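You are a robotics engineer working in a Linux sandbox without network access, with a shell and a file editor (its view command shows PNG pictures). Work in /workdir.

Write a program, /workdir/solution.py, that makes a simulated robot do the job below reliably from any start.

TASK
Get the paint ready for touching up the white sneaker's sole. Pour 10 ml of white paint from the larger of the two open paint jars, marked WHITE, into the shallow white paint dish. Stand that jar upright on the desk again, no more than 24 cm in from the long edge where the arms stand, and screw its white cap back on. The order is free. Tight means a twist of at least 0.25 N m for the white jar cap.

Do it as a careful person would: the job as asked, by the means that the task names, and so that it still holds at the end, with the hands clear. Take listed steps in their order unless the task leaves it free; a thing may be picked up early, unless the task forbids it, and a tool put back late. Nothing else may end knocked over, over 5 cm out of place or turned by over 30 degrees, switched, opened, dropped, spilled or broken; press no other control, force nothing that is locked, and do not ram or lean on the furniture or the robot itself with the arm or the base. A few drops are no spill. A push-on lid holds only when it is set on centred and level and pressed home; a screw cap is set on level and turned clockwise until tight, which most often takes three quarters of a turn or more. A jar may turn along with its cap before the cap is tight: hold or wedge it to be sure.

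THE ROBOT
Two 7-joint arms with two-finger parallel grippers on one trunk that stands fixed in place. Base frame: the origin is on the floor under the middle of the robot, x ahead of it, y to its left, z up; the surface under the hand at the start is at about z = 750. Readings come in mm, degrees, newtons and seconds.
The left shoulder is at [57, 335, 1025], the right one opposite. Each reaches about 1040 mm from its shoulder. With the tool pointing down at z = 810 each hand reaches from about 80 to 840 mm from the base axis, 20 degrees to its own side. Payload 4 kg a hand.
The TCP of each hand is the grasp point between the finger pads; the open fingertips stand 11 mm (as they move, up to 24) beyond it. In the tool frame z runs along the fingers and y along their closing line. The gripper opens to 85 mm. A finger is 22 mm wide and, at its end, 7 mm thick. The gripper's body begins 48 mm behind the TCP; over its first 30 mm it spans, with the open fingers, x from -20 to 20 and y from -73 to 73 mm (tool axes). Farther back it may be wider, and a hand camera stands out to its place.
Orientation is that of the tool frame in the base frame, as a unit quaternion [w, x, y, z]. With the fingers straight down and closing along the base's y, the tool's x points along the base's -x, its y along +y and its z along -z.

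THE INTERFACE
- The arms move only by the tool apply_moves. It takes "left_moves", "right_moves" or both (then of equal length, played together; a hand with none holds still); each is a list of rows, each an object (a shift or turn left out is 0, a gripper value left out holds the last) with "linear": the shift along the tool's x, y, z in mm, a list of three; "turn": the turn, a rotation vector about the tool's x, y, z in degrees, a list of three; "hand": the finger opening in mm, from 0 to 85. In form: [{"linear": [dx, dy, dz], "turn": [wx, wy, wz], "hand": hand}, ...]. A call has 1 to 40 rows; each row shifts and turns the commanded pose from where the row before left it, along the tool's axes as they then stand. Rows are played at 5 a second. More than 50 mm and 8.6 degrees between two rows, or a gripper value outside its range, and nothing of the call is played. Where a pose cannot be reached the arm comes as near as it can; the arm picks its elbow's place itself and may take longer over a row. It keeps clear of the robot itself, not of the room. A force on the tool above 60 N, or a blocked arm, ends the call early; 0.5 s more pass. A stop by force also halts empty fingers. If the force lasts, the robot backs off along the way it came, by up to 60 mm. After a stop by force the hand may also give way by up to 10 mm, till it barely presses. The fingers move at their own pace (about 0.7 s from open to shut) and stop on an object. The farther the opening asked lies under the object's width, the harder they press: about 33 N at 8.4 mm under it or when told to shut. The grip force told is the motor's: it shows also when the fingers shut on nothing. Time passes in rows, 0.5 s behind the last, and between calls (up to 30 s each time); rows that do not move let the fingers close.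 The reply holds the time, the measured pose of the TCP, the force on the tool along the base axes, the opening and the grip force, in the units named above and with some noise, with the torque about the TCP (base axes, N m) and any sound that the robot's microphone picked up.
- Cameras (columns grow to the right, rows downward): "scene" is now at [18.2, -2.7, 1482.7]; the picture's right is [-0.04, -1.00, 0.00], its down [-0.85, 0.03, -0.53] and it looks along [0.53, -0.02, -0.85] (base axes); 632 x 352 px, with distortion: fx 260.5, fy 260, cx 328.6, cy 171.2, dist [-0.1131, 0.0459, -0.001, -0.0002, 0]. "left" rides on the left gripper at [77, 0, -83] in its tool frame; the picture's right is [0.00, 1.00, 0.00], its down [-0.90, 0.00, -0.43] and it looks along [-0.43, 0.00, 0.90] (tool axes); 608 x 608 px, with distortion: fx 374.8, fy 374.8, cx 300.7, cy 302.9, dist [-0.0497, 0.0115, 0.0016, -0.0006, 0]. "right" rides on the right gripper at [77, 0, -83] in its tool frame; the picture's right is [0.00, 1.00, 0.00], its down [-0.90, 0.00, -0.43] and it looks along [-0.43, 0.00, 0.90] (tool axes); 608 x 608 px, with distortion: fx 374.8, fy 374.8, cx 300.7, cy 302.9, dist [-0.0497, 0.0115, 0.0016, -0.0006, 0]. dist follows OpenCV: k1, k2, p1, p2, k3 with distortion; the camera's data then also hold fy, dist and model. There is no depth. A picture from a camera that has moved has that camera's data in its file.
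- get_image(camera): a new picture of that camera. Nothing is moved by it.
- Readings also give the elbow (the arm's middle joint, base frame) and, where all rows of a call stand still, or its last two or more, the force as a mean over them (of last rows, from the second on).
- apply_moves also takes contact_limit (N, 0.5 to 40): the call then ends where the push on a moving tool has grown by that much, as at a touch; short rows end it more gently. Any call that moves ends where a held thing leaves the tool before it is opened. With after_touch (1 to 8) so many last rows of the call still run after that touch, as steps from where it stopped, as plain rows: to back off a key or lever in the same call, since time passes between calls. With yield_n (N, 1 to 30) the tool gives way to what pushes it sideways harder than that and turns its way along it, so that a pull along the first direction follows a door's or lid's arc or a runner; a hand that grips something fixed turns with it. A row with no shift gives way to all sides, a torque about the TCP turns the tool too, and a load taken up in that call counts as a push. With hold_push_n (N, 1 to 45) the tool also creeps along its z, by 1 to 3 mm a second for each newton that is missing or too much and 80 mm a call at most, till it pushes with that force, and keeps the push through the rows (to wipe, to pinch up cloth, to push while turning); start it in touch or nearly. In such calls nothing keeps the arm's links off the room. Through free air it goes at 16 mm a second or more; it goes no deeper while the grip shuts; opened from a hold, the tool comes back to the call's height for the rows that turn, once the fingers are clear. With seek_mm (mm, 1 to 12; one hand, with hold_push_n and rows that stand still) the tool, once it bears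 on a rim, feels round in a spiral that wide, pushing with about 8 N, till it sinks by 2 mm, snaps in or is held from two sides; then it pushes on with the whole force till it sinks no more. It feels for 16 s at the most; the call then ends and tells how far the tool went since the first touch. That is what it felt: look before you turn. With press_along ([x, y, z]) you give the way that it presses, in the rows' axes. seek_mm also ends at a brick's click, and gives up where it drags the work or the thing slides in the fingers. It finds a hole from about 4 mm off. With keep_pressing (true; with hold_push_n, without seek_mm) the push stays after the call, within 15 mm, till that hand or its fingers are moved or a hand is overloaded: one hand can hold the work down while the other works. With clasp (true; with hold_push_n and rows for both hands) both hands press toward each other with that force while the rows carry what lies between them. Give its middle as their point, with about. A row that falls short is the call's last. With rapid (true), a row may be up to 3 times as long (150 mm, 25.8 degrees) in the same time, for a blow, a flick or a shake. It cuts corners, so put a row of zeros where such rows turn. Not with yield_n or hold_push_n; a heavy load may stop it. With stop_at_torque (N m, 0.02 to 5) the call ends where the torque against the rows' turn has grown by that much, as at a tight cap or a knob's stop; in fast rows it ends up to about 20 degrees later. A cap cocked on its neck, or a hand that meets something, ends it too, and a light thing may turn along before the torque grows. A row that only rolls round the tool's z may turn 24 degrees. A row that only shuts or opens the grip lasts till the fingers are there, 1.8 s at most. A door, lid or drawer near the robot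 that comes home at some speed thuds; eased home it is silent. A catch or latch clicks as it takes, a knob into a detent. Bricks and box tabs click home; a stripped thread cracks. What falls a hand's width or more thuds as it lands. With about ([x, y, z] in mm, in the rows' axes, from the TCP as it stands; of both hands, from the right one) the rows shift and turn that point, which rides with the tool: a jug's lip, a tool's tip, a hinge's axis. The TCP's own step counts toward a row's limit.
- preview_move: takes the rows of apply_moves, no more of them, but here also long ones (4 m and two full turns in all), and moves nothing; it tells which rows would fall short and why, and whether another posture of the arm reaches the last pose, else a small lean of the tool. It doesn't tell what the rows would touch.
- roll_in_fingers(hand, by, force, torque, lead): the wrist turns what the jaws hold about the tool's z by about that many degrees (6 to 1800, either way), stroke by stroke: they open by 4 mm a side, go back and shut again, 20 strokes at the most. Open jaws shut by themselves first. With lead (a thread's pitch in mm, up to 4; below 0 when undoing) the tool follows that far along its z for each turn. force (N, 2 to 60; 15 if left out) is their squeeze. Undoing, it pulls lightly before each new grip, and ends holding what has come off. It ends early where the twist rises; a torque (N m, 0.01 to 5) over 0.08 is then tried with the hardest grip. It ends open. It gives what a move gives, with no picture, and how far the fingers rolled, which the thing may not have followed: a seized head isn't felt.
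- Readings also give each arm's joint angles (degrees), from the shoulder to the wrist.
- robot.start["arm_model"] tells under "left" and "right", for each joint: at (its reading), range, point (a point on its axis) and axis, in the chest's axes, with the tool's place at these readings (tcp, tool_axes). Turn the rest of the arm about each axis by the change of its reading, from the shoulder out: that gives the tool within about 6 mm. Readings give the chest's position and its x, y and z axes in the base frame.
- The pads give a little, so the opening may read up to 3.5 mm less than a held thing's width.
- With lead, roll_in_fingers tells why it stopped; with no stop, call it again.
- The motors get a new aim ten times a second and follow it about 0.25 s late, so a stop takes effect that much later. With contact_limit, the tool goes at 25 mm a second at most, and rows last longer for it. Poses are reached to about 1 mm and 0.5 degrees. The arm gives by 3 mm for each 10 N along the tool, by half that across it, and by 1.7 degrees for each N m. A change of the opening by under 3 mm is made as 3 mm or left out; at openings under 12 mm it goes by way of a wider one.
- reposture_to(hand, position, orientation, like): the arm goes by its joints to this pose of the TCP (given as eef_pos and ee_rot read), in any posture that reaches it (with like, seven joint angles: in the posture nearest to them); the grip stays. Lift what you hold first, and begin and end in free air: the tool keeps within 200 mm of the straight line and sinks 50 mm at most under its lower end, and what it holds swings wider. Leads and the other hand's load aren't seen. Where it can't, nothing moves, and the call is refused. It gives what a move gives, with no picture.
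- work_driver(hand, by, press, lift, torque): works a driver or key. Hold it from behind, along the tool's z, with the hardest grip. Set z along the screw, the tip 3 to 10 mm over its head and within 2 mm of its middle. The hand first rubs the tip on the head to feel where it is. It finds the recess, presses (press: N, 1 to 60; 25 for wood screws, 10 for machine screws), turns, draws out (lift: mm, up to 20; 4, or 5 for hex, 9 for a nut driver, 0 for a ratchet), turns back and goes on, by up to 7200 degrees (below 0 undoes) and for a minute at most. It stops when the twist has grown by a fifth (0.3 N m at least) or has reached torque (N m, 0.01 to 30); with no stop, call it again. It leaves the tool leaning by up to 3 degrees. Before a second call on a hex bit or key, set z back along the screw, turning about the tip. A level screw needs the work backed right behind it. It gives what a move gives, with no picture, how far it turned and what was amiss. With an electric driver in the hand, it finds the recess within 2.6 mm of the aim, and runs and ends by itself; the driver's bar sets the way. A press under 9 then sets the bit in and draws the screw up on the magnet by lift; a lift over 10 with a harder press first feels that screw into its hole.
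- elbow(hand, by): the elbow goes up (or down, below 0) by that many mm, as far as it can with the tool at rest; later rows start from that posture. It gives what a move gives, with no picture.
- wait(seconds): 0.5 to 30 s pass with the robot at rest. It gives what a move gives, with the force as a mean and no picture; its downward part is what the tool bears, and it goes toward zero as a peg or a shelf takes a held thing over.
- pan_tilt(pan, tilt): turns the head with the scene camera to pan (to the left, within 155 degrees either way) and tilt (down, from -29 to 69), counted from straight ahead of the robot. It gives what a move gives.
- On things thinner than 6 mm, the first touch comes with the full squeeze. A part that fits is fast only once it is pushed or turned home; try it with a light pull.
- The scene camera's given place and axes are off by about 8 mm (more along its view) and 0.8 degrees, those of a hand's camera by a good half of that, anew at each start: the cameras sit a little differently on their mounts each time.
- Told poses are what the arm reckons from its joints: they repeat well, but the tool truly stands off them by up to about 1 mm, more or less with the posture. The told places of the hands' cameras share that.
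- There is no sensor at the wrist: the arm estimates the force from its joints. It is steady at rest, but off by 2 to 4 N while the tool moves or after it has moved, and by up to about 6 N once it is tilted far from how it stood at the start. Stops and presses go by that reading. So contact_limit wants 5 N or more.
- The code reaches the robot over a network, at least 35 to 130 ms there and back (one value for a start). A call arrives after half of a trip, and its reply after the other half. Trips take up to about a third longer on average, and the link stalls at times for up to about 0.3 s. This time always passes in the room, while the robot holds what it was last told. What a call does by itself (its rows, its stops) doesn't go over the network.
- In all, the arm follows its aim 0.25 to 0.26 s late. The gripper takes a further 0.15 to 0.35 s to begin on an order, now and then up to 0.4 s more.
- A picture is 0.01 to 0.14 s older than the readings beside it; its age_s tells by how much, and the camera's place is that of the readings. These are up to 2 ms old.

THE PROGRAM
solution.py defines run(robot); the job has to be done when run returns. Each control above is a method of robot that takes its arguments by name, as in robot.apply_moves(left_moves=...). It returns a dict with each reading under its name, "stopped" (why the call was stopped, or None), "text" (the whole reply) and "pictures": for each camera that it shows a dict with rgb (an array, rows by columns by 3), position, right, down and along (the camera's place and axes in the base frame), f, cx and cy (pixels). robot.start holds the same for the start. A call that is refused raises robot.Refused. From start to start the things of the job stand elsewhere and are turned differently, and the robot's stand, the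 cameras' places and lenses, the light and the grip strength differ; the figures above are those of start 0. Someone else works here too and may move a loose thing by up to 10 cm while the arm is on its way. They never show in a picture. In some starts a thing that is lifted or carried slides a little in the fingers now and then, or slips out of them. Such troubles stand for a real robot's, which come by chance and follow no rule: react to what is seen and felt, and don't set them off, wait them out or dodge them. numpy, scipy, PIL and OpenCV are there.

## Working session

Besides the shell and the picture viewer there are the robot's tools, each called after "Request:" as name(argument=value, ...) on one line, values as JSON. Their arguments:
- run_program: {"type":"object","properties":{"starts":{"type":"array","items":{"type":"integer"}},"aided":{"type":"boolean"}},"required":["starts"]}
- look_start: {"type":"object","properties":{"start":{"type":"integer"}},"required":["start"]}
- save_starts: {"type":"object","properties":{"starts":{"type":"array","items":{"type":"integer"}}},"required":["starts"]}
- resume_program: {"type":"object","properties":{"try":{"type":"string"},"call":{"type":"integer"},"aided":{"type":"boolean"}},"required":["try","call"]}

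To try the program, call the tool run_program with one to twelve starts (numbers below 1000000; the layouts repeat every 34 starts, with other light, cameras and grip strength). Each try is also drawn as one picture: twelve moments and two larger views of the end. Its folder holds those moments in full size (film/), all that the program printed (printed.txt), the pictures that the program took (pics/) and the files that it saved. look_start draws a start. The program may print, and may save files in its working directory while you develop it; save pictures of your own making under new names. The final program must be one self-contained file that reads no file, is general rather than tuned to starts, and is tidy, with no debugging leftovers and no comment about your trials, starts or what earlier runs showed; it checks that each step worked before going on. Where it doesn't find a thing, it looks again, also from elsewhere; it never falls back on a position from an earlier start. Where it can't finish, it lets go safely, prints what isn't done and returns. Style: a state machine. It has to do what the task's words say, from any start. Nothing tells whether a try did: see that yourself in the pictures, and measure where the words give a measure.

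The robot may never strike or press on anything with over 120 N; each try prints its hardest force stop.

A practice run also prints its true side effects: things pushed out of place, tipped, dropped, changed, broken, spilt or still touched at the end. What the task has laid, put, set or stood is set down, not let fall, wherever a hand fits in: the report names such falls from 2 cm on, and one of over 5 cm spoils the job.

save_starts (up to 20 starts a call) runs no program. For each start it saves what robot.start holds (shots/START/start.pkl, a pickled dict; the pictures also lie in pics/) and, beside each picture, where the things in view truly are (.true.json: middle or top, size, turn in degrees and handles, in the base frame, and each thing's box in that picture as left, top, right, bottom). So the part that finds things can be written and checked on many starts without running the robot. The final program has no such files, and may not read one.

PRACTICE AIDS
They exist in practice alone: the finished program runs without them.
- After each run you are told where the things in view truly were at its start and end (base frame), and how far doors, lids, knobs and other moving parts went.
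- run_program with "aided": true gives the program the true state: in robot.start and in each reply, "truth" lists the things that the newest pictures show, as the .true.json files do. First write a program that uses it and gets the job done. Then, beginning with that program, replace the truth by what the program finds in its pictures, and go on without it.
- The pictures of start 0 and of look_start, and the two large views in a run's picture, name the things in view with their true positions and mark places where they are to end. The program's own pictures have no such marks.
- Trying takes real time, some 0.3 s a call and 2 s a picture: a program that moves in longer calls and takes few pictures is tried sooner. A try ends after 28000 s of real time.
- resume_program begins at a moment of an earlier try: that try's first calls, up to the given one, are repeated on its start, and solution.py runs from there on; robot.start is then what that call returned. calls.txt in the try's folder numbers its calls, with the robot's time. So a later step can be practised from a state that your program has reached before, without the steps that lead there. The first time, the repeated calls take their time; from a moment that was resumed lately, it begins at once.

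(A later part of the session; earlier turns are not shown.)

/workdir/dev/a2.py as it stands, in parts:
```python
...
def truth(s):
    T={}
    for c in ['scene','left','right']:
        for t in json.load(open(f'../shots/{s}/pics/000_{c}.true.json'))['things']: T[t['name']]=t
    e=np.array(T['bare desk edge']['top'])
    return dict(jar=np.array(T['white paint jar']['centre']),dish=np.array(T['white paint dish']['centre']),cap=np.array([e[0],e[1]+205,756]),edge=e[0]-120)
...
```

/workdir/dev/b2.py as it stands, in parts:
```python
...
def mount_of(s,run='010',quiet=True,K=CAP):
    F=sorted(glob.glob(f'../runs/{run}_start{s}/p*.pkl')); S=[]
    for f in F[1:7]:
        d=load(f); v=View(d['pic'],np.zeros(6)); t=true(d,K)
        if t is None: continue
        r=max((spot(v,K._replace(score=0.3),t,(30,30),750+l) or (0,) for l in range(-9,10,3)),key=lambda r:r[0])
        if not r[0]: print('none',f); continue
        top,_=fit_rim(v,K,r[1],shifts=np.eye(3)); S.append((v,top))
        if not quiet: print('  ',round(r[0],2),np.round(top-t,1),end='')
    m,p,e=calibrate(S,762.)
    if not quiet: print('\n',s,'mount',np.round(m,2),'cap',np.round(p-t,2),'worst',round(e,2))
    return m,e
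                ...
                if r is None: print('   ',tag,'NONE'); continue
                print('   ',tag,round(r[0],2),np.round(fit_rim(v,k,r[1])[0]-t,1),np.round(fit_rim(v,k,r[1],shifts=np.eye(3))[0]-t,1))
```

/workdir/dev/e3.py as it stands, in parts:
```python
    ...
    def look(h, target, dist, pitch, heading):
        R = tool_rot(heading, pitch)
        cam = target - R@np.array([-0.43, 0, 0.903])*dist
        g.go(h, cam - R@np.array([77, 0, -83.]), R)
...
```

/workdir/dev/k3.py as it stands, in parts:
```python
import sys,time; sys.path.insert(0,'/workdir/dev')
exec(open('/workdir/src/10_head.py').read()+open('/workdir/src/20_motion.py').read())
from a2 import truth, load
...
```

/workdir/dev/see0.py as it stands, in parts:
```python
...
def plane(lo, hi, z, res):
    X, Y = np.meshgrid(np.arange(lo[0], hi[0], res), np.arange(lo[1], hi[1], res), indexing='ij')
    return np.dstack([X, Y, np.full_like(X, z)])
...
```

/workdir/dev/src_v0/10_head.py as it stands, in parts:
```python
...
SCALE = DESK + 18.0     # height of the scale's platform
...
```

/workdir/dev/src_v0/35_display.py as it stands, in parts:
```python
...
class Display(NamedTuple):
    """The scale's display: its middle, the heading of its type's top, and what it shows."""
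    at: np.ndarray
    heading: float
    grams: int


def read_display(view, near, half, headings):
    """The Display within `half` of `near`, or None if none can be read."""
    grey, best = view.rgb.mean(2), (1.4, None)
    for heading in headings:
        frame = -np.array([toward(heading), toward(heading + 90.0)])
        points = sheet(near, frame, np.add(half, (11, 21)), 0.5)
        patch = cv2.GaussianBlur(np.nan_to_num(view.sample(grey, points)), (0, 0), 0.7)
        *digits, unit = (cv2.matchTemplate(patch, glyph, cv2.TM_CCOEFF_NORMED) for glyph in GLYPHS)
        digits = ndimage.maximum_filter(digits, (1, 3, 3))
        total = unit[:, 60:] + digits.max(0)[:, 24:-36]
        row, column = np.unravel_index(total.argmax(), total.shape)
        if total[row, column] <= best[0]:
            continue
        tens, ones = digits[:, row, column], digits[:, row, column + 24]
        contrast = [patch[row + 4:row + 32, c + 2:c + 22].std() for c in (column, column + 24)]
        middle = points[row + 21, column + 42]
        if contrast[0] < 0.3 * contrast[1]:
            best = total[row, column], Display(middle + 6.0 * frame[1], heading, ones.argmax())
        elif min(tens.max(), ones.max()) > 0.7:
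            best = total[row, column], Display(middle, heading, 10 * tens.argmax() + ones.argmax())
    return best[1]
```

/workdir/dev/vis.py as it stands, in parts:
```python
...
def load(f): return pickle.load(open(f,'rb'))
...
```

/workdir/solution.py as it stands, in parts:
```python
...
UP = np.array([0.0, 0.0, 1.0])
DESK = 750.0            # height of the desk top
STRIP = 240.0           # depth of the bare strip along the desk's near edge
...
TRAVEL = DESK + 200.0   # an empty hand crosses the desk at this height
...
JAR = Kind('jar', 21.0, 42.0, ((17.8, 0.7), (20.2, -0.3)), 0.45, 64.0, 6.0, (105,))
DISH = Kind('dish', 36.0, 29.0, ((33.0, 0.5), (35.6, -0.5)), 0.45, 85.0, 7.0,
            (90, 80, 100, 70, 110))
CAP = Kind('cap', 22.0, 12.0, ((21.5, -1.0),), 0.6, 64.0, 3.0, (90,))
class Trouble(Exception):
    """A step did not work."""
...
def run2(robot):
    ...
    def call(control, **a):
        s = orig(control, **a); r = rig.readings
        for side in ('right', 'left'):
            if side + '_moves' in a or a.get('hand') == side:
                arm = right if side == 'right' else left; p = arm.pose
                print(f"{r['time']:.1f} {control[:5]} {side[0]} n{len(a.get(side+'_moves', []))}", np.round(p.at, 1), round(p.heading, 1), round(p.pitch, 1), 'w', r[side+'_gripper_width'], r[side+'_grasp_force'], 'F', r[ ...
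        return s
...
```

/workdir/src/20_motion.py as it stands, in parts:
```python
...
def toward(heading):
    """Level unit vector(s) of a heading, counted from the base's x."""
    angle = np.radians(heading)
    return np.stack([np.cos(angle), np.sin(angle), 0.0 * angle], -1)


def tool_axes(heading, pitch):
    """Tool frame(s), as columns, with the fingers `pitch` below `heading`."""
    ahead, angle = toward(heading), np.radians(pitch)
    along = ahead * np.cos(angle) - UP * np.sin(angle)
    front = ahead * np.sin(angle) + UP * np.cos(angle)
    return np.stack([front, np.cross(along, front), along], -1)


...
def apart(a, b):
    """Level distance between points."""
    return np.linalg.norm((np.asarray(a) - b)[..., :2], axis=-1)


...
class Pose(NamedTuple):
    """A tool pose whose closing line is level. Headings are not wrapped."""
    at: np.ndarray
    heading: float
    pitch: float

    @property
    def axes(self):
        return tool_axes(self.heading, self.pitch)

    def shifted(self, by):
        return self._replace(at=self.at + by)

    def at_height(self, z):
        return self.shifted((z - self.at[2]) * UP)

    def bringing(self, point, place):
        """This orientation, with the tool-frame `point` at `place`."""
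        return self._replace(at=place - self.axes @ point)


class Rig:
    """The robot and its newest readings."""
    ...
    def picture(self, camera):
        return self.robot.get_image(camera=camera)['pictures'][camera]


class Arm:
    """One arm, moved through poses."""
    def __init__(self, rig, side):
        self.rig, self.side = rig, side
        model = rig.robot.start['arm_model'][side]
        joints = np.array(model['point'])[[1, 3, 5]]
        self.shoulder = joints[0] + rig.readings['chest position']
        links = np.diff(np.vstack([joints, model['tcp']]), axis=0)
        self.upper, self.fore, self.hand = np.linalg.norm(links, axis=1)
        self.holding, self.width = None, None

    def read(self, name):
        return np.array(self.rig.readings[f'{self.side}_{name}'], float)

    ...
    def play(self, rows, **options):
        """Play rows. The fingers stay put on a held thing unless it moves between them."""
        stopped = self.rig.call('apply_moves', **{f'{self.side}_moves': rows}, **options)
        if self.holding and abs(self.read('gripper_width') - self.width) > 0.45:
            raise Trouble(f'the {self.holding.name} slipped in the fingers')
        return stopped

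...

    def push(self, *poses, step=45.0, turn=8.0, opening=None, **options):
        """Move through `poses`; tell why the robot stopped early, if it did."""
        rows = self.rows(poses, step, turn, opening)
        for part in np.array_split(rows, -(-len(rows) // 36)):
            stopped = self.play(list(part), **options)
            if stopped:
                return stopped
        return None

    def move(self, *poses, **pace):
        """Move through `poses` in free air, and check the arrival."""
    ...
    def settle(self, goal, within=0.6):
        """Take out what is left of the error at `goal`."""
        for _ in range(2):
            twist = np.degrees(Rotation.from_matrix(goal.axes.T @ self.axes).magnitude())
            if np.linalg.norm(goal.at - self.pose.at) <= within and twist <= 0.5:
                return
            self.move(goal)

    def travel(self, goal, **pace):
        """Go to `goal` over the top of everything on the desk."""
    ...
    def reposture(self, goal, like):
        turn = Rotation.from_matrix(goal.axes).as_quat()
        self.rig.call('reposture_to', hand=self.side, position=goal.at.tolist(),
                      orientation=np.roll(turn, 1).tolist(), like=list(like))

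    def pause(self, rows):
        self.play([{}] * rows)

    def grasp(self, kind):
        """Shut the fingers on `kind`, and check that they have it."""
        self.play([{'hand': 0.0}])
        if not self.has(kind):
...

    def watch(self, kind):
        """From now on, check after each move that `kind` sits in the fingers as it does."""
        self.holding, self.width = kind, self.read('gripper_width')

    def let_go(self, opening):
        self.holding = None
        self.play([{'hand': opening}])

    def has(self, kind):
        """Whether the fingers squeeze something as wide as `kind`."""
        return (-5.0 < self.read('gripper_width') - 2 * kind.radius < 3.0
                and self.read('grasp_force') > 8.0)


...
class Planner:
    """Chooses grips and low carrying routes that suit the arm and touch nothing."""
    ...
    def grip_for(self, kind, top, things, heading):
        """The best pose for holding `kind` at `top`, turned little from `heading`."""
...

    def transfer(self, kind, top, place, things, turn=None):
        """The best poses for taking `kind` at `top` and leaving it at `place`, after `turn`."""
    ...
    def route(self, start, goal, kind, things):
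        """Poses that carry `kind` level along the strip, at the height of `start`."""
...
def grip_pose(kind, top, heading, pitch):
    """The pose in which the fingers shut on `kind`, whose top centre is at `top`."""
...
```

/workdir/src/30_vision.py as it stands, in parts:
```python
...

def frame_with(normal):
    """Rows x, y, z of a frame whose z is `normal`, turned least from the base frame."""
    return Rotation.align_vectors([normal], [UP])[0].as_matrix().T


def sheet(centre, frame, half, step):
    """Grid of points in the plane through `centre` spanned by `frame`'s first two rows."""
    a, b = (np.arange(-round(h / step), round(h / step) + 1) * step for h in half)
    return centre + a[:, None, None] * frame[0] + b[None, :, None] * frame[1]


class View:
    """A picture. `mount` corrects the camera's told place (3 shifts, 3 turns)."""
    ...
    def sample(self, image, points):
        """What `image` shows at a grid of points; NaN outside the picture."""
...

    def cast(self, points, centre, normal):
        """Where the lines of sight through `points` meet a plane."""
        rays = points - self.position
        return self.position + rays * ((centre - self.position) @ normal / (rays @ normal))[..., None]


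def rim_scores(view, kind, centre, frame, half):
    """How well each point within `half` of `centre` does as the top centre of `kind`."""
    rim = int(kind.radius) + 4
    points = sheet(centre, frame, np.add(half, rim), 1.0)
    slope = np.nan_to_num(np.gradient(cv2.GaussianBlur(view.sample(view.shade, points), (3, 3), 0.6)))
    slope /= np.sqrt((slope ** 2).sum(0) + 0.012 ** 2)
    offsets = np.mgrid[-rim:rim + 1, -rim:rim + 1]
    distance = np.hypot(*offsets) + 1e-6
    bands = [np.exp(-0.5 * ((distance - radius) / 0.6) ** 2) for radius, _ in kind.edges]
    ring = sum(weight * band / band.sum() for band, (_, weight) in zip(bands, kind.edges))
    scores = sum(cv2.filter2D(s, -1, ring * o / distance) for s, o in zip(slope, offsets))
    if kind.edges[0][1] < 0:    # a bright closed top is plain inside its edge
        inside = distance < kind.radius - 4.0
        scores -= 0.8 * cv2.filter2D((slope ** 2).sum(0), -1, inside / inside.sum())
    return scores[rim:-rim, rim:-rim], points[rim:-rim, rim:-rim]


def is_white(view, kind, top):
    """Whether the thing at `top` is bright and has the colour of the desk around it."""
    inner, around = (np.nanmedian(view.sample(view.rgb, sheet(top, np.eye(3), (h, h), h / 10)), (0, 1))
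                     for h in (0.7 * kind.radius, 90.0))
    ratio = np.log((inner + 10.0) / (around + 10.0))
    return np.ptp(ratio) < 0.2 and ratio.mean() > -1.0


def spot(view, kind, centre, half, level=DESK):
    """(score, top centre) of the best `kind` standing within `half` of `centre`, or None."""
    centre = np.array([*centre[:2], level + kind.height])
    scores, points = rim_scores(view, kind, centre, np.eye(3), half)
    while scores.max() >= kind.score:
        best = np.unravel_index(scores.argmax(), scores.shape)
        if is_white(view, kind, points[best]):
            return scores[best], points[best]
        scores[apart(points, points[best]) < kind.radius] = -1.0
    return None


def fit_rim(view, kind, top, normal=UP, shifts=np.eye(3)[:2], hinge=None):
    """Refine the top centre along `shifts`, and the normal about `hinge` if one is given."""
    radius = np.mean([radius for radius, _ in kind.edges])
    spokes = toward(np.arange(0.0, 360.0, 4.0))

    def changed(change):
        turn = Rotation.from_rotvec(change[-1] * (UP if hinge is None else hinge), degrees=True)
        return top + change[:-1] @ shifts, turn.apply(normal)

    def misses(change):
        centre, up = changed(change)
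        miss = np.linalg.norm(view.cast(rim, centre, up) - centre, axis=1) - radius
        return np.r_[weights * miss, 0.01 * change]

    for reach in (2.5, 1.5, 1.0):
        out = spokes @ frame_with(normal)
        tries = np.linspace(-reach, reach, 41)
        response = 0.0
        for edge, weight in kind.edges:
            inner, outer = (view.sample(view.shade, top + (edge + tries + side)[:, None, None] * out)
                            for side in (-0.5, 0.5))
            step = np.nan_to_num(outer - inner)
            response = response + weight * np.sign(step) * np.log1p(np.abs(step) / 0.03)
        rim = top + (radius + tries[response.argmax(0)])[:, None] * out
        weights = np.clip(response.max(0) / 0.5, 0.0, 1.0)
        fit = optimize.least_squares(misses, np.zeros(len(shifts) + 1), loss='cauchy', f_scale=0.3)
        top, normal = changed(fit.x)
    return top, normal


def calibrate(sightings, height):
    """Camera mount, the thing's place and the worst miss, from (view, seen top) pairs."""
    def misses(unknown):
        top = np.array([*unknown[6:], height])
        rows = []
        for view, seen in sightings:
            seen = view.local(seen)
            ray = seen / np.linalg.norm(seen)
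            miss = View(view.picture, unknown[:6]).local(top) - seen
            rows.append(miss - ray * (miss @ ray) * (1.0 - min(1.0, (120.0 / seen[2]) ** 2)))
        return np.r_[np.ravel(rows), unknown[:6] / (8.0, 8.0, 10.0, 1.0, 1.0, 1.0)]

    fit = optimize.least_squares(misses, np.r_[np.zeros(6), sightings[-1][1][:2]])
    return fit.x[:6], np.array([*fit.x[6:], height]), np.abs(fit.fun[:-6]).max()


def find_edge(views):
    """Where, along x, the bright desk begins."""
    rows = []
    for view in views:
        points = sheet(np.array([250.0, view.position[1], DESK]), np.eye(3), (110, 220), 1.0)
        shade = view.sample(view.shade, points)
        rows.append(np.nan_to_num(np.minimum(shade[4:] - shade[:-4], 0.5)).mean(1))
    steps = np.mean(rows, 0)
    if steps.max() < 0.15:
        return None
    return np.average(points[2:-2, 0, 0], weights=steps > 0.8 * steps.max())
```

```bash
cd /workdir && cat > src/40_job.py <<'E'


# ---------------------------------------------------------------- the job

class State(enum.Enum):
    CALIBRATE = enum.auto()
    FIND_SCALE = enum.auto()
    SURVEY = enum.auto()
    DISH_TO_SCALE = enum.auto()
    POUR = enum.auto()
    STAND_JAR = enum.auto()
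    DISH_HOME = enum.auto()
    FETCH_CAP = enum.auto()
    CLOSE_JAR = enum.auto()
    DONE = enum.auto()


POUR_HEADING = -100.0   # from here the camera sees the display past the fingers
REST_TILT = 22.0        # no paint runs out at this tilt of the jar
STROKE = (-62.0, -118.0)    # headings between which the right hand clears the left
VIEWPOINTS = ((0, 0, 0), (50, -60, -10), (-15, 40, -50))    # shifts of a repeated look


class Job:
    """What is known of the desk, and one method for each state."""

    def __init__(self, robot):
        self.rig = Rig(robot)
        self.right, self.left = Arm(self.rig, 'right'), Arm(self.rig, 'left')
        self.mount = np.zeros(6)    # correction of the right camera's place
        self.looks = 0              # how often something was looked for in vain
        self.plan = self.display = None
        self.tops = {}              # top centre of each kind, as last seen
        self.load = self.inside = self.pitch = None     # what the right hand holds, and how
        self.way_back = []          # poses that lead the load back to the bare desk
        self.left_way_back = []
        self.home, self.dish_turn = None, 0.0
        self.tare = self.grams = None
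        self.tilt, self.cap_turn = REST_TILT + 10.0, 0.0
        self.poured = self.dish_back = self.covered = self.tight = False

    # ---- looking

    def view(self):
        return View(self.rig.picture('right'), self.mount)

    def look_down(self, at, pitch=90.0):
        """A picture from high over the desk, from elsewhere if the last look failed."""
        out = at + VIEWPOINTS[self.looks % len(VIEWPOINTS)] - self.right.shoulder
        out[:2] *= min(1.0, 635.0 / np.linalg.norm(out[:2]))
        self.right.travel(Pose(self.right.shoulder + out, -90.0, pitch), opening=85.0)
        return self.view()

    def scan(self):
        """(view, middle of what it covers) along the strip, and around things beyond it."""
        middles = [(360.0, y) for y in np.arange(225.0, -400.0, -150.0)]
        for x, y, _ in self.tops.values():
            if y < -380.0:
                middles += [(x, y + 60.0), (x, y - 60.0)]
        middles.sort(key=lambda middle: middle[1], reverse=self.right.pose.at[1] > -150.0)
        farthest = self.display.at[1] - 20.0 if self.display else -np.inf
        return [(self.look_down(np.array([max(x, 355.0), max(y + 7.0, farthest), 1010.0])), (x, y))
                for x, y in middles]

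    def level(self, place):
        """Height of what a thing at `place` stands on."""
        if self.display:
            behind, beside = self.display.axes @ (place - self.display.at)
            if -30.0 < behind < 200.0 and abs(beside) < 85.0:
                return SCALE
        return DESK

    def best(self, kind, scan):
        """(score, top centre, view) of the best `kind` in the pictures of a scan."""
        found = [(0.0, None, None)]
        for view, middle in scan:
            for level in {DESK, self.level(np.array([*middle, DESK]))}:
                seen = spot(view, kind, middle, (160, 105), level)
                if seen and self.level(seen[1]) == level:
                    found.append((*seen, view))
        return max(found, key=lambda each: each[0])

    def sight(self, kind, within=12):
        """Measure from close by where `kind` is, which must be near where it was seen."""
        view, top = self.view(), self.tops[kind]
        seen = spot(view, kind, top, (within, within), top[2] - kind.height)
        if not seen:
            self.looks += 1
            raise Trouble(f'the {kind.name} is not where it was seen')
        self.tops[kind] = fit_rim(view, kind, seen[1])[0]

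    def others(self, *kinds):
        return [(kind, top) for kind, top in self.tops.items() if kind not in kinds]

    # ---- taking, carrying and putting down

    def take(self, kind, pose):
        """Grip `kind` in `pose`, corrected by a close look."""
        expected = self.tops[kind]
        self.right.travel(pose.shifted(70.0 * UP), opening=kind.opening)
        self.sight(kind)
        pose = pose.shifted(self.tops[kind] - expected)
        self.right.move(pose.shifted(45.0 * UP))
        self.right.settle(pose.shifted(45.0 * UP))
        if self.right.push(pose, step=5.0, contact_limit=8.0):
            raise Trouble(f'the fingers met something on the way to the {kind.name}')
        self.right.grasp(kind)
        self.right.watch(kind)
        self.load, self.pitch = kind, pose.pitch
        self.inside = self.right.axes.T @ (self.tops[kind] - self.right.pose.at) * (1.0, 0.0, 1.0)

    def holding(self, place, foot, heading):
        """The pose that holds the load upright over `place`, its foot at the height `foot`."""
        top = np.array([*place[:2], foot + self.load.height])
        return Pose(top, heading, self.pitch).bringing(self.inside, top)

    def lane(self, pose):
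        """Poses from the low route up to `pose`, which lies over the scale."""
        gate = (self.plan.edge + 150.0, pose.at[1])
        return [self.holding(gate, DESK + LIFT, pose.heading),
                pose.shifted([self.plan.edge + 210.0 - pose.at[0], 0.0, 0.0]), pose]

    def lift(self):
        """Lift the load, and bring it out to the strip if it stood on the scale."""
        up = self.right.pose.shifted(LIFT * UP)
        if self.level(self.tops[self.load]) == SCALE:
            self.way_back = self.lane(up)[::-1]
        self.right.move(up, step=9.0)
        self.come_back()

    def carry(self, goal):
        """Carry the load low along the strip, round the other things."""
        way = self.plan.route(self.right.pose, goal, self.load, self.others(self.load))
        self.right.move(*way, step=30.0)

    def go_in(self, poses):
        """Follow `poses` to where the load cannot simply be put down."""
        self.way_back = poses[::-1]
        self.right.move(*poses, step=25.0, turn=6.0)

    def come_back(self):
        poses, self.way_back = self.way_back, []
        if poses:
            self.right.move(*poses, step=25.0, turn=6.0)

    def put_down(self):
        """Lower the load until it stands, let go and draw the hand up."""
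        kind, pose = self.load, self.right.pose
        top = pose.at + pose.axes @ self.inside
        top[2] = self.level(top) + kind.height
        self.right.watch(None)
        self.right.push(pose.bringing(self.inside, top - 2.0 * UP), step=2.5, contact_limit=6.0)
        self.tops[kind], self.way_back = top, []
        self.let_go()

    def let_go(self):
        opening = self.load.opening if self.load else max(self.right.opening, 64.0)
        self.load = None
        self.right.open(opening)
        self.right.move(self.right.pose.shifted(70.0 * UP), step=25.0)

    def move_dish(self, place, turn=None):
        """Take the dish to `place`, keeping count of how far it has been turned."""
        take, leave = self.plan.transfer(DISH, self.tops[DISH], place, self.others(DISH), turn)
        self.take(DISH, take)
        if self.home is None:
            self.home = self.tops[DISH]
        try:
            self.lift()
            goal = self.holding(place, self.level(place) + LIFT, leave.heading)
            if self.level(place) == SCALE:
                self.carry(self.lane(goal)[0])
                self.go_in(self.lane(goal))
            else:
                self.carry(goal)
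        finally:
            self.dish_turn += self.right.pose.heading - take.heading
        self.put_down()

    def recover(self):
        """Put down whatever is held, and take both hands clear."""
        def unload():
            if self.load:
                self.right.pause(3)
                if self.right.has(self.load):
                    self.come_back()
                    self.put_down()

        def rise():
            if self.right.pose.at[2] < TRAVEL - 5.0:
                self.let_go()
                self.right.move(self.right.pose.at_height(TRAVEL))

        self.right.watch(None)
        for step in (self.release_jar, unload, rise):
            try:
                step()
            except Trouble as trouble:
                print(f'While getting clear: {trouble}')
        self.load, self.way_back = None, []

    # ---- states: getting to know the desk

    def calibrate(self):
        """Find the desk's edge, and the camera's true place from several looks at the cap."""
        self.mount = np.zeros(6)
        self.left.reposture(PARK, like=(-50, 16, -40, 105, 12, 66, 100))
        self.right.reposture(Pose(np.array([380.0, -250.0, 1050.0]), -90.0, 90.0),
                             like=(0, 15, -30, 95, 8, 70, -105))
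        scan = self.scan()
        self.looks += 1
        _, top, view = self.best(CAP, scan)
        if top is None:
            raise Trouble('the cap was not found')
        sightings = [(view, fit_rim(view, CAP, top, np.eye(3))[0])]
        for heading, ahead in ((-90.0, 45.0), (0.0, 0.0), (90.0, 45.0)):
            pose = Pose(top, heading, 90.0).bringing(np.array([ahead, 0.0, 70.0]), top)
            (self.right.move if len(sightings) > 1 else self.right.travel)(pose)
            view = self.view()
            seen = [spot(view, CAP, top, (25, 25), DESK + off) for off in range(-9, 10, 3)]
            if not any(seen):
                raise Trouble('the cap is not where it was seen')
            _, found = max(filter(None, seen), key=lambda each: each[0])
            sightings.append((view, fit_rim(view, CAP, found, np.eye(3))[0]))
        self.mount, self.tops[CAP], worst = calibrate(sightings, DESK + CAP.height)
        edge = find_edge([View(view.picture, self.mount) for view, _ in scan])
        if worst > 1.5 or edge is None:
            raise Trouble('the pictures do not agree, or show no edge of the desk')
        self.plan, self.looks = Planner(self.right, edge), 0
        return State.FIND_SCALE

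    def find_scale(self):
        """Look along the back of the strip for the scale's display."""
        for y in np.arange(-630.0, 200.0, 150.0):
            view = self.look_down(np.array([self.plan.edge + 200.0, y, 1020.0]), pitch=80.0)
            near = np.array([self.plan.edge + 300.0, view.position[1], SCALE])
            self.display = read_display(view, near, (120, 150), range(-30, 31, 3))
            if self.display:
                self.plan.lane = self.display.at[1]
                return State.SURVEY
        self.looks += 1
        raise Trouble('the scale was not found')

    def survey(self):
        """See where everything is now, and choose what to do next."""
        scan = self.scan()
        if self.covered and not self.tight:
            self.covered = self.best(LID, scan)[0] > self.best(CAP, scan)[0]
        kinds = (LID, DISH) if self.covered else (JAR, DISH, CAP)
        found = {kind: self.best(kind, scan)[1] for kind in kinds}
        missing = [kind.name for kind, top in found.items() if top is None]
        if missing:
            self.looks += 1
            raise Trouble(f'not found: {", ".join(missing)}')
        self.tops = found
        if not self.poured:
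            return State.POUR if apart(found[DISH], self.pan()) < 10.0 else State.DISH_TO_SCALE
        if not self.covered and self.room(found[JAR]) < 0.0:
            return State.STAND_JAR
        if not self.dish_back:
            return State.DISH_HOME
        if not self.tight:
            return State.CLOSE_JAR if self.covered else State.FETCH_CAP
        within = found[LID][0] + LID.radius < self.plan.edge + STRIP
        return State.DONE if within else State.STAND_JAR

    # ---- states: measuring out the paint

    def pan(self):
        """Where the dish's top is to be on the scale: behind and beside the display."""
        return self.display.at + (82.0, 50.0) @ self.display.axes + DISH.height * UP

    def dish_to_scale(self):
        self.move_dish(self.pan())
        return State.SURVEY

    def tilted(self, tilt):
        """The pose that tilts the jar by `tilt`, its lip over the dish and its foot clear."""
        dish, ahead = self.tops[DISH], toward(POUR_HEADING)
        upright = tool_axes(POUR_HEADING, self.pitch)
        lip = self.inside - upright.T @ ((JAR.radius - 2.0) * ahead)
        foot = self.inside - upright.T @ (JAR.radius * ahead + JAR.height * UP)
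        pose = Pose(dish, POUR_HEADING, self.pitch - tilt).bringing(lip, dish - 9.0 * ahead)
        return pose.at_height(dish[2] + 15.0 - (pose.axes @ foot)[2])

    def weigh(self, tilt, least, most):
        """Hold the jar at `tilt` and read the scale; ease it back if that makes no sense."""
        for held in (tilt, tilt, max(tilt - 25.0, REST_TILT), REST_TILT, REST_TILT + 4.0):
            self.right.move(self.tilted(held), turn=5.0, still=5)
            shown = read_display(self.view(), self.display.at, (10, 14), [self.display.heading])
            if shown and least <= shown.grams <= most:
                return shown.grams
        raise Trouble('the scale shows no sensible weight')

    def dose(self):
        """Tilt the jar on, a little each time the paint stops running, until enough is out."""
        if self.tare is None:
            weights = [self.weigh(REST_TILT + more, 5, 80) for more in range(0, 10, 2)]
            self.tare = self.grams = int(np.median(weights))
        tilt = REST_TILT
        while True:
            before = self.grams
            self.grams = self.weigh(tilt, before - 1, before + 8)
            missing = self.tare + DOSE - self.grams
            if missing < 1.0:
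                if tilt == REST_TILT:
                    return
                tilt = REST_TILT
                continue
            if tilt > REST_TILT and self.grams <= before:
                self.tilt += 4.0 if missing > 8.0 else 2.0 if missing > 4.0 else 1.0
            if self.tilt > 90.0:
                raise Trouble('no more paint runs out')
            tilt = self.tilt

    def pour(self):
        self.take(JAR, self.plan.grip_for(JAR, self.tops[JAR], self.others(JAR), POUR_HEADING))
        self.lift()
        way = self.lane(self.tilted(REST_TILT).shifted(-28.0 * toward(POUR_HEADING)))
        self.carry(way[0])
        self.go_in(way)
        self.sight(DISH)
        self.way_back = self.lane(self.tilted(REST_TILT))[::-1]
        self.dose()
        self.poured = True
        self.come_back()
        return State.STAND_JAR

    # ---- states: clearing up

    def room(self, top):
        """By how much a jar at `top` has the room that both hands need to close it."""
        depth = top[0] - self.plan.edge
        dish = self.tops[DISH] if self.dish_back else self.home
        return min(depth - 45.0, 165.0 - depth, top[1] - 45.0, 250.0 - top[1],
                   apart(top, dish) - 110.0, apart(top, self.tops.get(CAP, dish)) - 80.0,
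                   max(top[1] - dish[1] - 70.0, abs(top[0] - dish[0]) - 125.0))

    def stand_jar(self):
        """Stand the jar where it can be closed."""
        kind = LID if self.covered else JAR
        places = [np.array([self.plan.edge + depth, y, DESK + kind.height])
                  for y in range(60, 240, 10) for depth in (110, 90, 130, 70, 145)]
        place = max(places, key=lambda top: min(self.room(top), 22.0))
        things = self.others(kind)
        leave = self.plan.grip_for(kind, place, things, -60.0)
        if not self.load:
            self.take(kind, self.plan.grip_for(kind, self.tops[kind], things, leave.heading))
            self.lift()
        self.carry(self.holding(place, DESK + LIFT, leave.heading))
        self.put_down()
        return State.SURVEY

    def dish_home(self):
        """Put the dish back as it stood, or as near to that as there is room."""
        def misfit(place):
            gaps = [apart(place, top) - kind.radius for kind, top in self.others(DISH)]
            return apart(place, self.home) + 5.0 * max(0.0, DISH.radius + 10.0 - min(gaps))

        places = sheet(self.home, np.eye(3), (30, 30), 10.0).reshape(-1, 3)
        self.move_dish(min(places, key=misfit), turn=-self.dish_turn)
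        self.sight(DISH, within=25)
        self.dish_back = True
        return State.SURVEY

    # ---- states: closing the jar

    def fetch_cap(self):
        """Bring the cap up beside the jar, take a close look at the jar and hold the cap over it."""
        heading = STROKE[0]
        self.take(CAP, self.plan.grip_for(CAP, self.tops[CAP], self.others(CAP), heading))
        self.lift()
        beside = self.holding(self.tops[JAR] - 65.0 * toward(heading), DESK + LIFT, heading)
        self.carry(beside)
        self.sight(JAR)
        over = self.holding(self.tops[JAR], DESK + JAR.height + 6.0, heading)
        self.tops[LID] = self.tops[JAR] + (LID.height - JAR.height) * UP
        self.covered, self.cap_turn = True, 0.0
        self.go_in([beside, beside.at_height(over.at[2]), over])
        return State.CLOSE_JAR

    def steady_jar(self):
        """Take the jar low down with the left hand, from the side."""
        ahead = toward(PARK.heading)
        hold = Pose(self.tops[LID] - 12.0 * ahead, PARK.heading, 22.0).at_height(DESK + 22.0)
        back = hold.shifted(25.0 * UP - 70.0 * ahead)
        high = back.shifted(110.0 * UP - 40.0 * ahead)._replace(pitch=45.0)
        self.left_way_back = [back, high, PARK]
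        self.left.move(high, back, opening=70.0)
        if self.left.push(hold, step=5.0, contact_limit=12.0):
            raise Trouble('the left hand met something on the way to the jar')
        self.left.settle(hold)
        self.left.grasp(JAR)

    def release_jar(self):
        poses, self.left_way_back = self.left_way_back, []
        if poses:
            self.left.open(70.0)
            self.left.move(poses[0], step=15.0)
            self.left.move(*poses[1:])

    def seat_cap(self):
        """Lower the cap onto the neck, and feel for the neck if the cap lands on the rim."""
        seated = self.holding(self.tops[LID], DESK + LID.height - self.load.height, STROKE[0])
        self.right.watch(None)
        if self.load is CAP:
            self.right.settle(seated.at_height(self.right.pose.at[2]))
        self.right.push(seated.shifted(-3.0 * UP), step=1.5, contact_limit=5.0)
        if self.right.pose.at[2] > seated.at[2] + 3.5:
            self.right.play([{}] * 3, hold_push_n=8.0, seek_mm=4.0)
        if self.right.pose.at[2] > seated.at[2] + 3.5 or not self.right.has(CAP):
            raise Trouble('the cap does not go over the neck')
        self.load, self.way_back = None, []
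        return seated.shifted((self.right.pose.at - seated.at) * (1.0, 1.0, 0.0))

    def regrip(self, pose):
        """Let go of the cap, swing round to `pose` and grip it again."""
        self.right.open(52.0)
        over = pose.shifted(5.0 * UP)
        self.right.move(over._replace(heading=self.right.pose.heading), over, pose, step=3.0)
        self.right.settle(pose, within=0.8)
        self.right.grasp(CAP)

    def turn_cap(self, rows, **options):
        before = self.right.pose.heading
        stopped = self.right.play(rows, **options)
        self.cap_turn += before - self.right.pose.heading
        if not self.left.has(JAR):
            raise Trouble('the jar slipped in the left hand')
        return stopped

    def bears_twist(self):
        """Turn on in small steps; tell whether the cap stands well over the twist asked for."""
        while self.right.pose.heading > STROKE[1]:
            self.turn_cap([{'turn': [0.0, 0.0, 2.0]}] * 2 + [{}] * 2)
            if self.right.read('ft_torque')[2] > 0.55:
                return True
        return False

    def close_jar(self):
        """Hold the jar, seat the cap and turn it stroke by stroke until it is tight."""
        if not self.load:
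            self.take(LID, grip_pose(LID, self.tops[LID], STROKE[0], 90.0))
        self.steady_jar()
        start = self.seat_cap()
        stroke = [{'turn': [0.0, 0.0, (STROKE[0] - STROKE[1]) / 8]}] * 8
        for _ in range(10):
            if self.turn_cap(stroke, hold_push_n=5.0, stop_at_torque=0.4):
                self.regrip(start)
                if self.bears_twist():
                    break
            self.regrip(start)
        else:
            raise Trouble('the cap does not get tight')
        self.tight = True
        self.let_go()
        self.release_jar()
        return State.SURVEY

    def undone(self):
        steps = (('pouring 10 ml of paint into the dish', self.poured),
                 ('putting the dish back', self.dish_back or self.home is None),
                 ('screwing the cap on tight', self.tight),
                 ('checking that the jar stands near the edge', False))
        return [step for step, done in steps if not done]


PARK = Pose(np.array([330.0, 480.0, 1020.0]), -90.0, 90.0)     # the left hand's waiting place


def run(robot):
    job = Job(robot)
    steps = {State.CALIBRATE: job.calibrate, State.FIND_SCALE: job.find_scale,
             State.SURVEY: job.survey, State.DISH_TO_SCALE: job.dish_to_scale,
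             State.POUR: job.pour, State.STAND_JAR: job.stand_jar,
             State.DISH_HOME: job.dish_home, State.FETCH_CAP: job.fetch_cap,
             State.CLOSE_JAR: job.close_jar}
    state, visits = State.CALIBRATE, collections.Counter()
    while state is not State.DONE:
        visits[state] += 1
        if visits[state] > (40 if state is State.SURVEY else 8):
            job.recover()
            print('Not done:', '; '.join(job.undone()))
            return
        try:
            state = steps[state]()
        except Trouble as trouble:
            print(f'{state.name}: {trouble}')
            job.recover()
            if job.display:
                state = State.SURVEY
    print(f'Done: {job.grams - job.tare} g of paint are in the dish, and the jar is shut tight.')
E
python3 - <<'E'
s=open('/workdir/src/20_motion.py').read()
def rep(a,b):
    global s
    assert s.count(a)==1,(s.count(a),a)
    s=s.replace(a,b)
rep("self.holding, self.width = None, None","self.watched = self.width = None")
rep('''        if self.holding and abs(self.read('gripper_width') - self.width) > 0.45:
            raise Trouble(f'the {self.holding.name} slipped in the fingers')''','''        if self.watched and abs(self.opening - self.width) > 0.45:
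            raise Trouble(f'the {self.watched.name} slipped in the fingers')''')
rep("self.holding, self.width = kind, self.read('gripper_width')","self.watched, self.width = kind, self.opening")
rep('''    def let_go(self, opening):
        self.holding = None
''','''    def open(self, opening):
        self.watch(None)
''')
rep('''        return (-5.0 < self.read('gripper_width') - 2 * kind.radius < 3.0
                and self.read('grasp_force') > 8.0)''','''        return -5.0 < self.opening - 2 * kind.radius < 3.0 and self.read('grasp_force') > 8.0''')
rep('''    @property
    def axes(self):
        return Rotation.from_quat''','''    @property
    def opening(self):
        return float(self.read('gripper_width'))

    @property
    def axes(self):
        return Rotation.from_quat''')
rep('''    def push(self, *poses, step=45.0, turn=8.0, opening=None, **options):
        """Move through `poses`; tell why the robot stopped early, if it did."""
        rows = self.rows(poses, step, turn, opening)
''','''    def push(self, *poses, step=45.0, turn=8.0, opening=None, still=0, **options):
        """Move through `poses`; tell why the robot stopped early, if it did."""
        rows = self.rows(poses, step, turn, opening) + [{}] * still
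''')
open('/workdir/src/20_motion.py','w').write(s)

s=open('/workdir/src/30_vision.py').read()
a=s.index('def fit_rim('); b=s.index('def calibrate(')
s=s[:a]+'''def fit_rim(view, kind, top, shifts=np.eye(3)[:2]):
    """Refine the top centre of `kind` along the directions `shifts`."""
    radius = np.mean([radius for radius, _ in kind.edges])
    spokes = toward(np.arange(0.0, 360.0, 4.0))

    def misses(change):
        centre = top + change @ shifts
        miss = apart(view.cast(rim, centre[2]), centre) - radius
        return np.r_[weights * miss, 0.01 * change]

    for reach in (2.5, 1.5, 1.0):
        tries = np.linspace(-reach, reach, 41)
        response = 0.0
        for edge, weight in kind.edges:
            inner, outer = (view.sample(view.shade, top + (edge + tries + side)[:, None, None] * spokes)
                            for side in (-0.5, 0.5))
            step = np.nan_to_num(outer - inner)
            response = response + weight * np.sign(step) * np.log1p(np.abs(step) / 0.03)
        rim = top + (radius + tries[response.argmax(0)])[:, None] * spokes
        weights = np.clip(response.max(0) / 0.5, 0.0, 1.0)
        fit = optimize.least_squares(misses, np.zeros(len(shifts)), loss='cauchy', f_scale=0.3)
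        top = top + fit.x @ shifts
    return top


'''+s[b:]
a=s.index('def frame_with('); b=s.index('def sheet(')
s=s[:a]+s[b:]
rep('''    def cast(self, points, centre, normal):
        """Where the lines of sight through `points` meet a plane."""
        rays = points - self.position
        return self.position + rays * ((centre - self.position) @ normal / (rays @ normal))[..., None]
''','''    def cast(self, points, height):
        """Where the lines of sight through `points` pass `height`."""
        rays = points - self.position
        return self.position + rays * (height - self.position[2]) / rays[..., 2:]
''')
rep("def rim_scores(view, kind, centre, frame, half):","def rim_scores(view, kind, centre, half):")
rep("points = sheet(centre, frame, np.add(half, rim), 1.0)","points = sheet(centre, np.add(half, rim), 1.0)")
rep("rim_scores(view, kind, centre, np.eye(3), half)","rim_scores(view, kind, centre, half)")
rep('''def sheet(centre, frame, half, step):
    """Grid of points in the plane through `centre` spanned by `frame`'s first two rows."""
    a, b = (np.arange(-round(h / step), round(h / step) + 1) * step for h in half)
    return centre + a[:, None, None] * frame[0] + b[None, :, None] * frame[1]
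''','''def sheet(centre, half, step, heading=0.0):
    """Level grid of points around `centre`, whose rows follow each other along `heading`."""
    a, b = (np.arange(-round(h / step), round(h / step) + 1) * step for h in half)
    return centre + a[:, None, None] * toward(heading) + b[None, :, None] * toward(heading + 90.0)
''')
rep("sheet(top, np.eye(3), (h, h), h / 10)","sheet(top, (h, h), h / 10)")
rep("DESK]), np.eye(3), (110, 220), 1.0)","DESK]), (110, 220), 1.0)")
open('/workdir/src/30_vision.py','w').write(s)

s=open('/workdir/src/35_display.py').read()
rep('''        frame = -np.array([toward(heading), toward(heading + 90.0)])
        points = sheet(near, frame, np.add(half, (11, 21)), 0.5)
''','''        points = sheet(near, np.add(half, (11, 21)), 0.5, heading + 180.0)
''')
rep("Display(middle + 6.0 * frame[1], heading, ones.argmax())","Display(points[row + 21, column + 54], heading, ones.argmax())")
rep('''    grams: int

''','''    grams: int

    @property
    def axes(self):
        """The directions behind the display and to its left."""
        return toward(self.heading + np.array([0.0, 90.0]))

''')
open('/workdir/src/35_display.py','w').write(s)

s=open('/workdir/src/40_job.py').read()
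s=s.replace("np.eye(3))[0]","np.eye(3))").replace("fit_rim(view, kind, seen[1])[0]","fit_rim(view, kind, seen[1])").replace("sheet(self.home, np.eye(3), (30, 30), 10.0)","sheet(self.home, (30, 30), 10.0)")
open('/workdir/src/40_job.py','w').write(s)
E
cat > dev/harness.py <<'E'


# ---- development harness
import pickle, traceback, time as _time, builtins
_run = run
_LOG = []
def _log(*a):
    with open('log.txt', 'a') as f: f.write(' '.join(str(x) for x in a) + '\n')
def _r(x, n=1): return np.round(np.asarray(x, float), n).tolist()
class _Proxy:
    def __init__(self, robot):
        self._r, self.start, self.Refused, self.n, self.truth, self.last = robot, robot.start, robot.Refused, 0, {}, robot.start
    def __getattr__(self, name):
        def call(**a):
            r = getattr(self._r, name)(**a); self.n += 1
            for t in r.get('truth', ()): self.truth[t['name']] = t
            if name == 'get_image':
                T = [(t['name'][-4:].strip(), t['centre'], t['tilt']) for t in r.get('truth', ()) if t['name'] in ('white paint jar', 'white paint dish', 'white jar cap')]
                _log(f'#{self.n} pic', T or '')
                return r
            self.last = r
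            for side in ('right', 'left'):
                if side + '_moves' in a or a.get('hand') == side:
                    A = Rotation.from_quat(np.roll(r[side + '_ee_rot'], -1)).as_matrix(); h = np.degrees(np.arctan2(A[0, 1], -A[1, 1])); p = np.degrees(np.arctan2(-A[2, 2], A[:, 2] @ toward(h)))
                    _log(f"#{self.n} {r['time']:.1f} {side[0]} n{len(a.get(side + '_moves', []))}", _r(r[side + '_eef_pos']), round(h, 1), round(p, 1), 'w', r[side + '_gripper_width'], r[side + '_grasp_force'], 'F', r[side + '_ft_force'], 'Tz', r[side + '_ft_torque'][2], 'J', np.round(r[side + '_joint angles']).astype(int).tolist(), (r['stopped'] or '')[:110])
            return r
        return call
_P = [None]
def _wrap(cls, name, show):
    f = getattr(cls, name)
    def g(self, *a, **k):
        out = f(self, *a, **k); show(self, out, *a); return out
    setattr(cls, name, g)
_NAME = {'jar': 'white paint jar', 'dish': 'white paint dish', 'cap': 'white jar cap', 'cap on the jar': 'white jar cap'}
def _err(kind, top):
    t = _P[0].truth.get(_NAME[kind.name])
    return ('err', _r(top[:2] - t['centre'][:2])) if t and top is not None else ''
_wrap(Job, 'best', lambda j, o, kind, scan: _log('   best', kind.name, round(float(o[0]), 2), o[1] is not None and _r(o[1]), _err(kind, o[1])))
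_wrap(Job, 'sight', lambda j, o, kind: _log('   sight', kind.name, _r(j.tops[kind]), _err(kind, j.tops[kind])))
_wrap(Job, 'weigh', lambda j, o, tilt, *a: _log('   weigh', tilt, o))
_wrap(Job, 'turn_cap', lambda j, o, *a: _log('   cap_turn', round(j.cap_turn)))
_spot = spot
def spot(view, kind, centre, half, level=DESK):
    r = _spot(view, kind, centre, half, level)
    if half[0] <= 25 and abs(level - DESK) in (0, 18): _log('   spot', kind.name, round(float((_spot(view, kind._replace(score=0.05), centre, half, level) or (0,))[0]), 2))
    return r
_read = read_display
def read_display(*a):
    r = _read(*a); _log('   display', r and (_r(r.at), r.heading, int(r.grams))); return r
_cal = calibrate
def calibrate(*a):
    r = _cal(*a); _log('   mount', _r(r[0], 2), _r(r[1]), round(r[2], 2)); return r
for _s in ('calibrate', 'find_scale', 'survey', 'dish_to_scale', 'pour', 'stand_jar', 'dish_home', 'fetch_cap', 'close_jar', 'recover'):
    def _mk(name, f):
        def g(self):
            _log('==', name, self.plan and round(self.plan.edge, 1)); return f(self)
        return g
    setattr(Job, _s, _mk(_s, getattr(Job, _s)))
def print(*a):
    _log('!!', *a); builtins.print(f"[{_P[0].last.get('time', 0):.0f}s #{_P[0].n}]", *a)
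def run(robot):
    _P[0] = _Proxy(robot)
    try: _run(_P[0])
    except Exception: print(traceback.format_exc()[-700:])
E
cat > build.sh <<'E'
#!/bin/sh
cd /workdir
if [ "$1" = dev ]; then cat src/*.py dev/harness.py > solution.py; else cat src/*.py > solution.py; fi
python3 -c "import ast,sys; exec(open('solution.py').read())" && python3 -m pyflakes solution.py 2>/dev/null; wc -l solution.py
E
chmod +x build.sh && ./build.sh dev
```

```text
1151 solution.py
```

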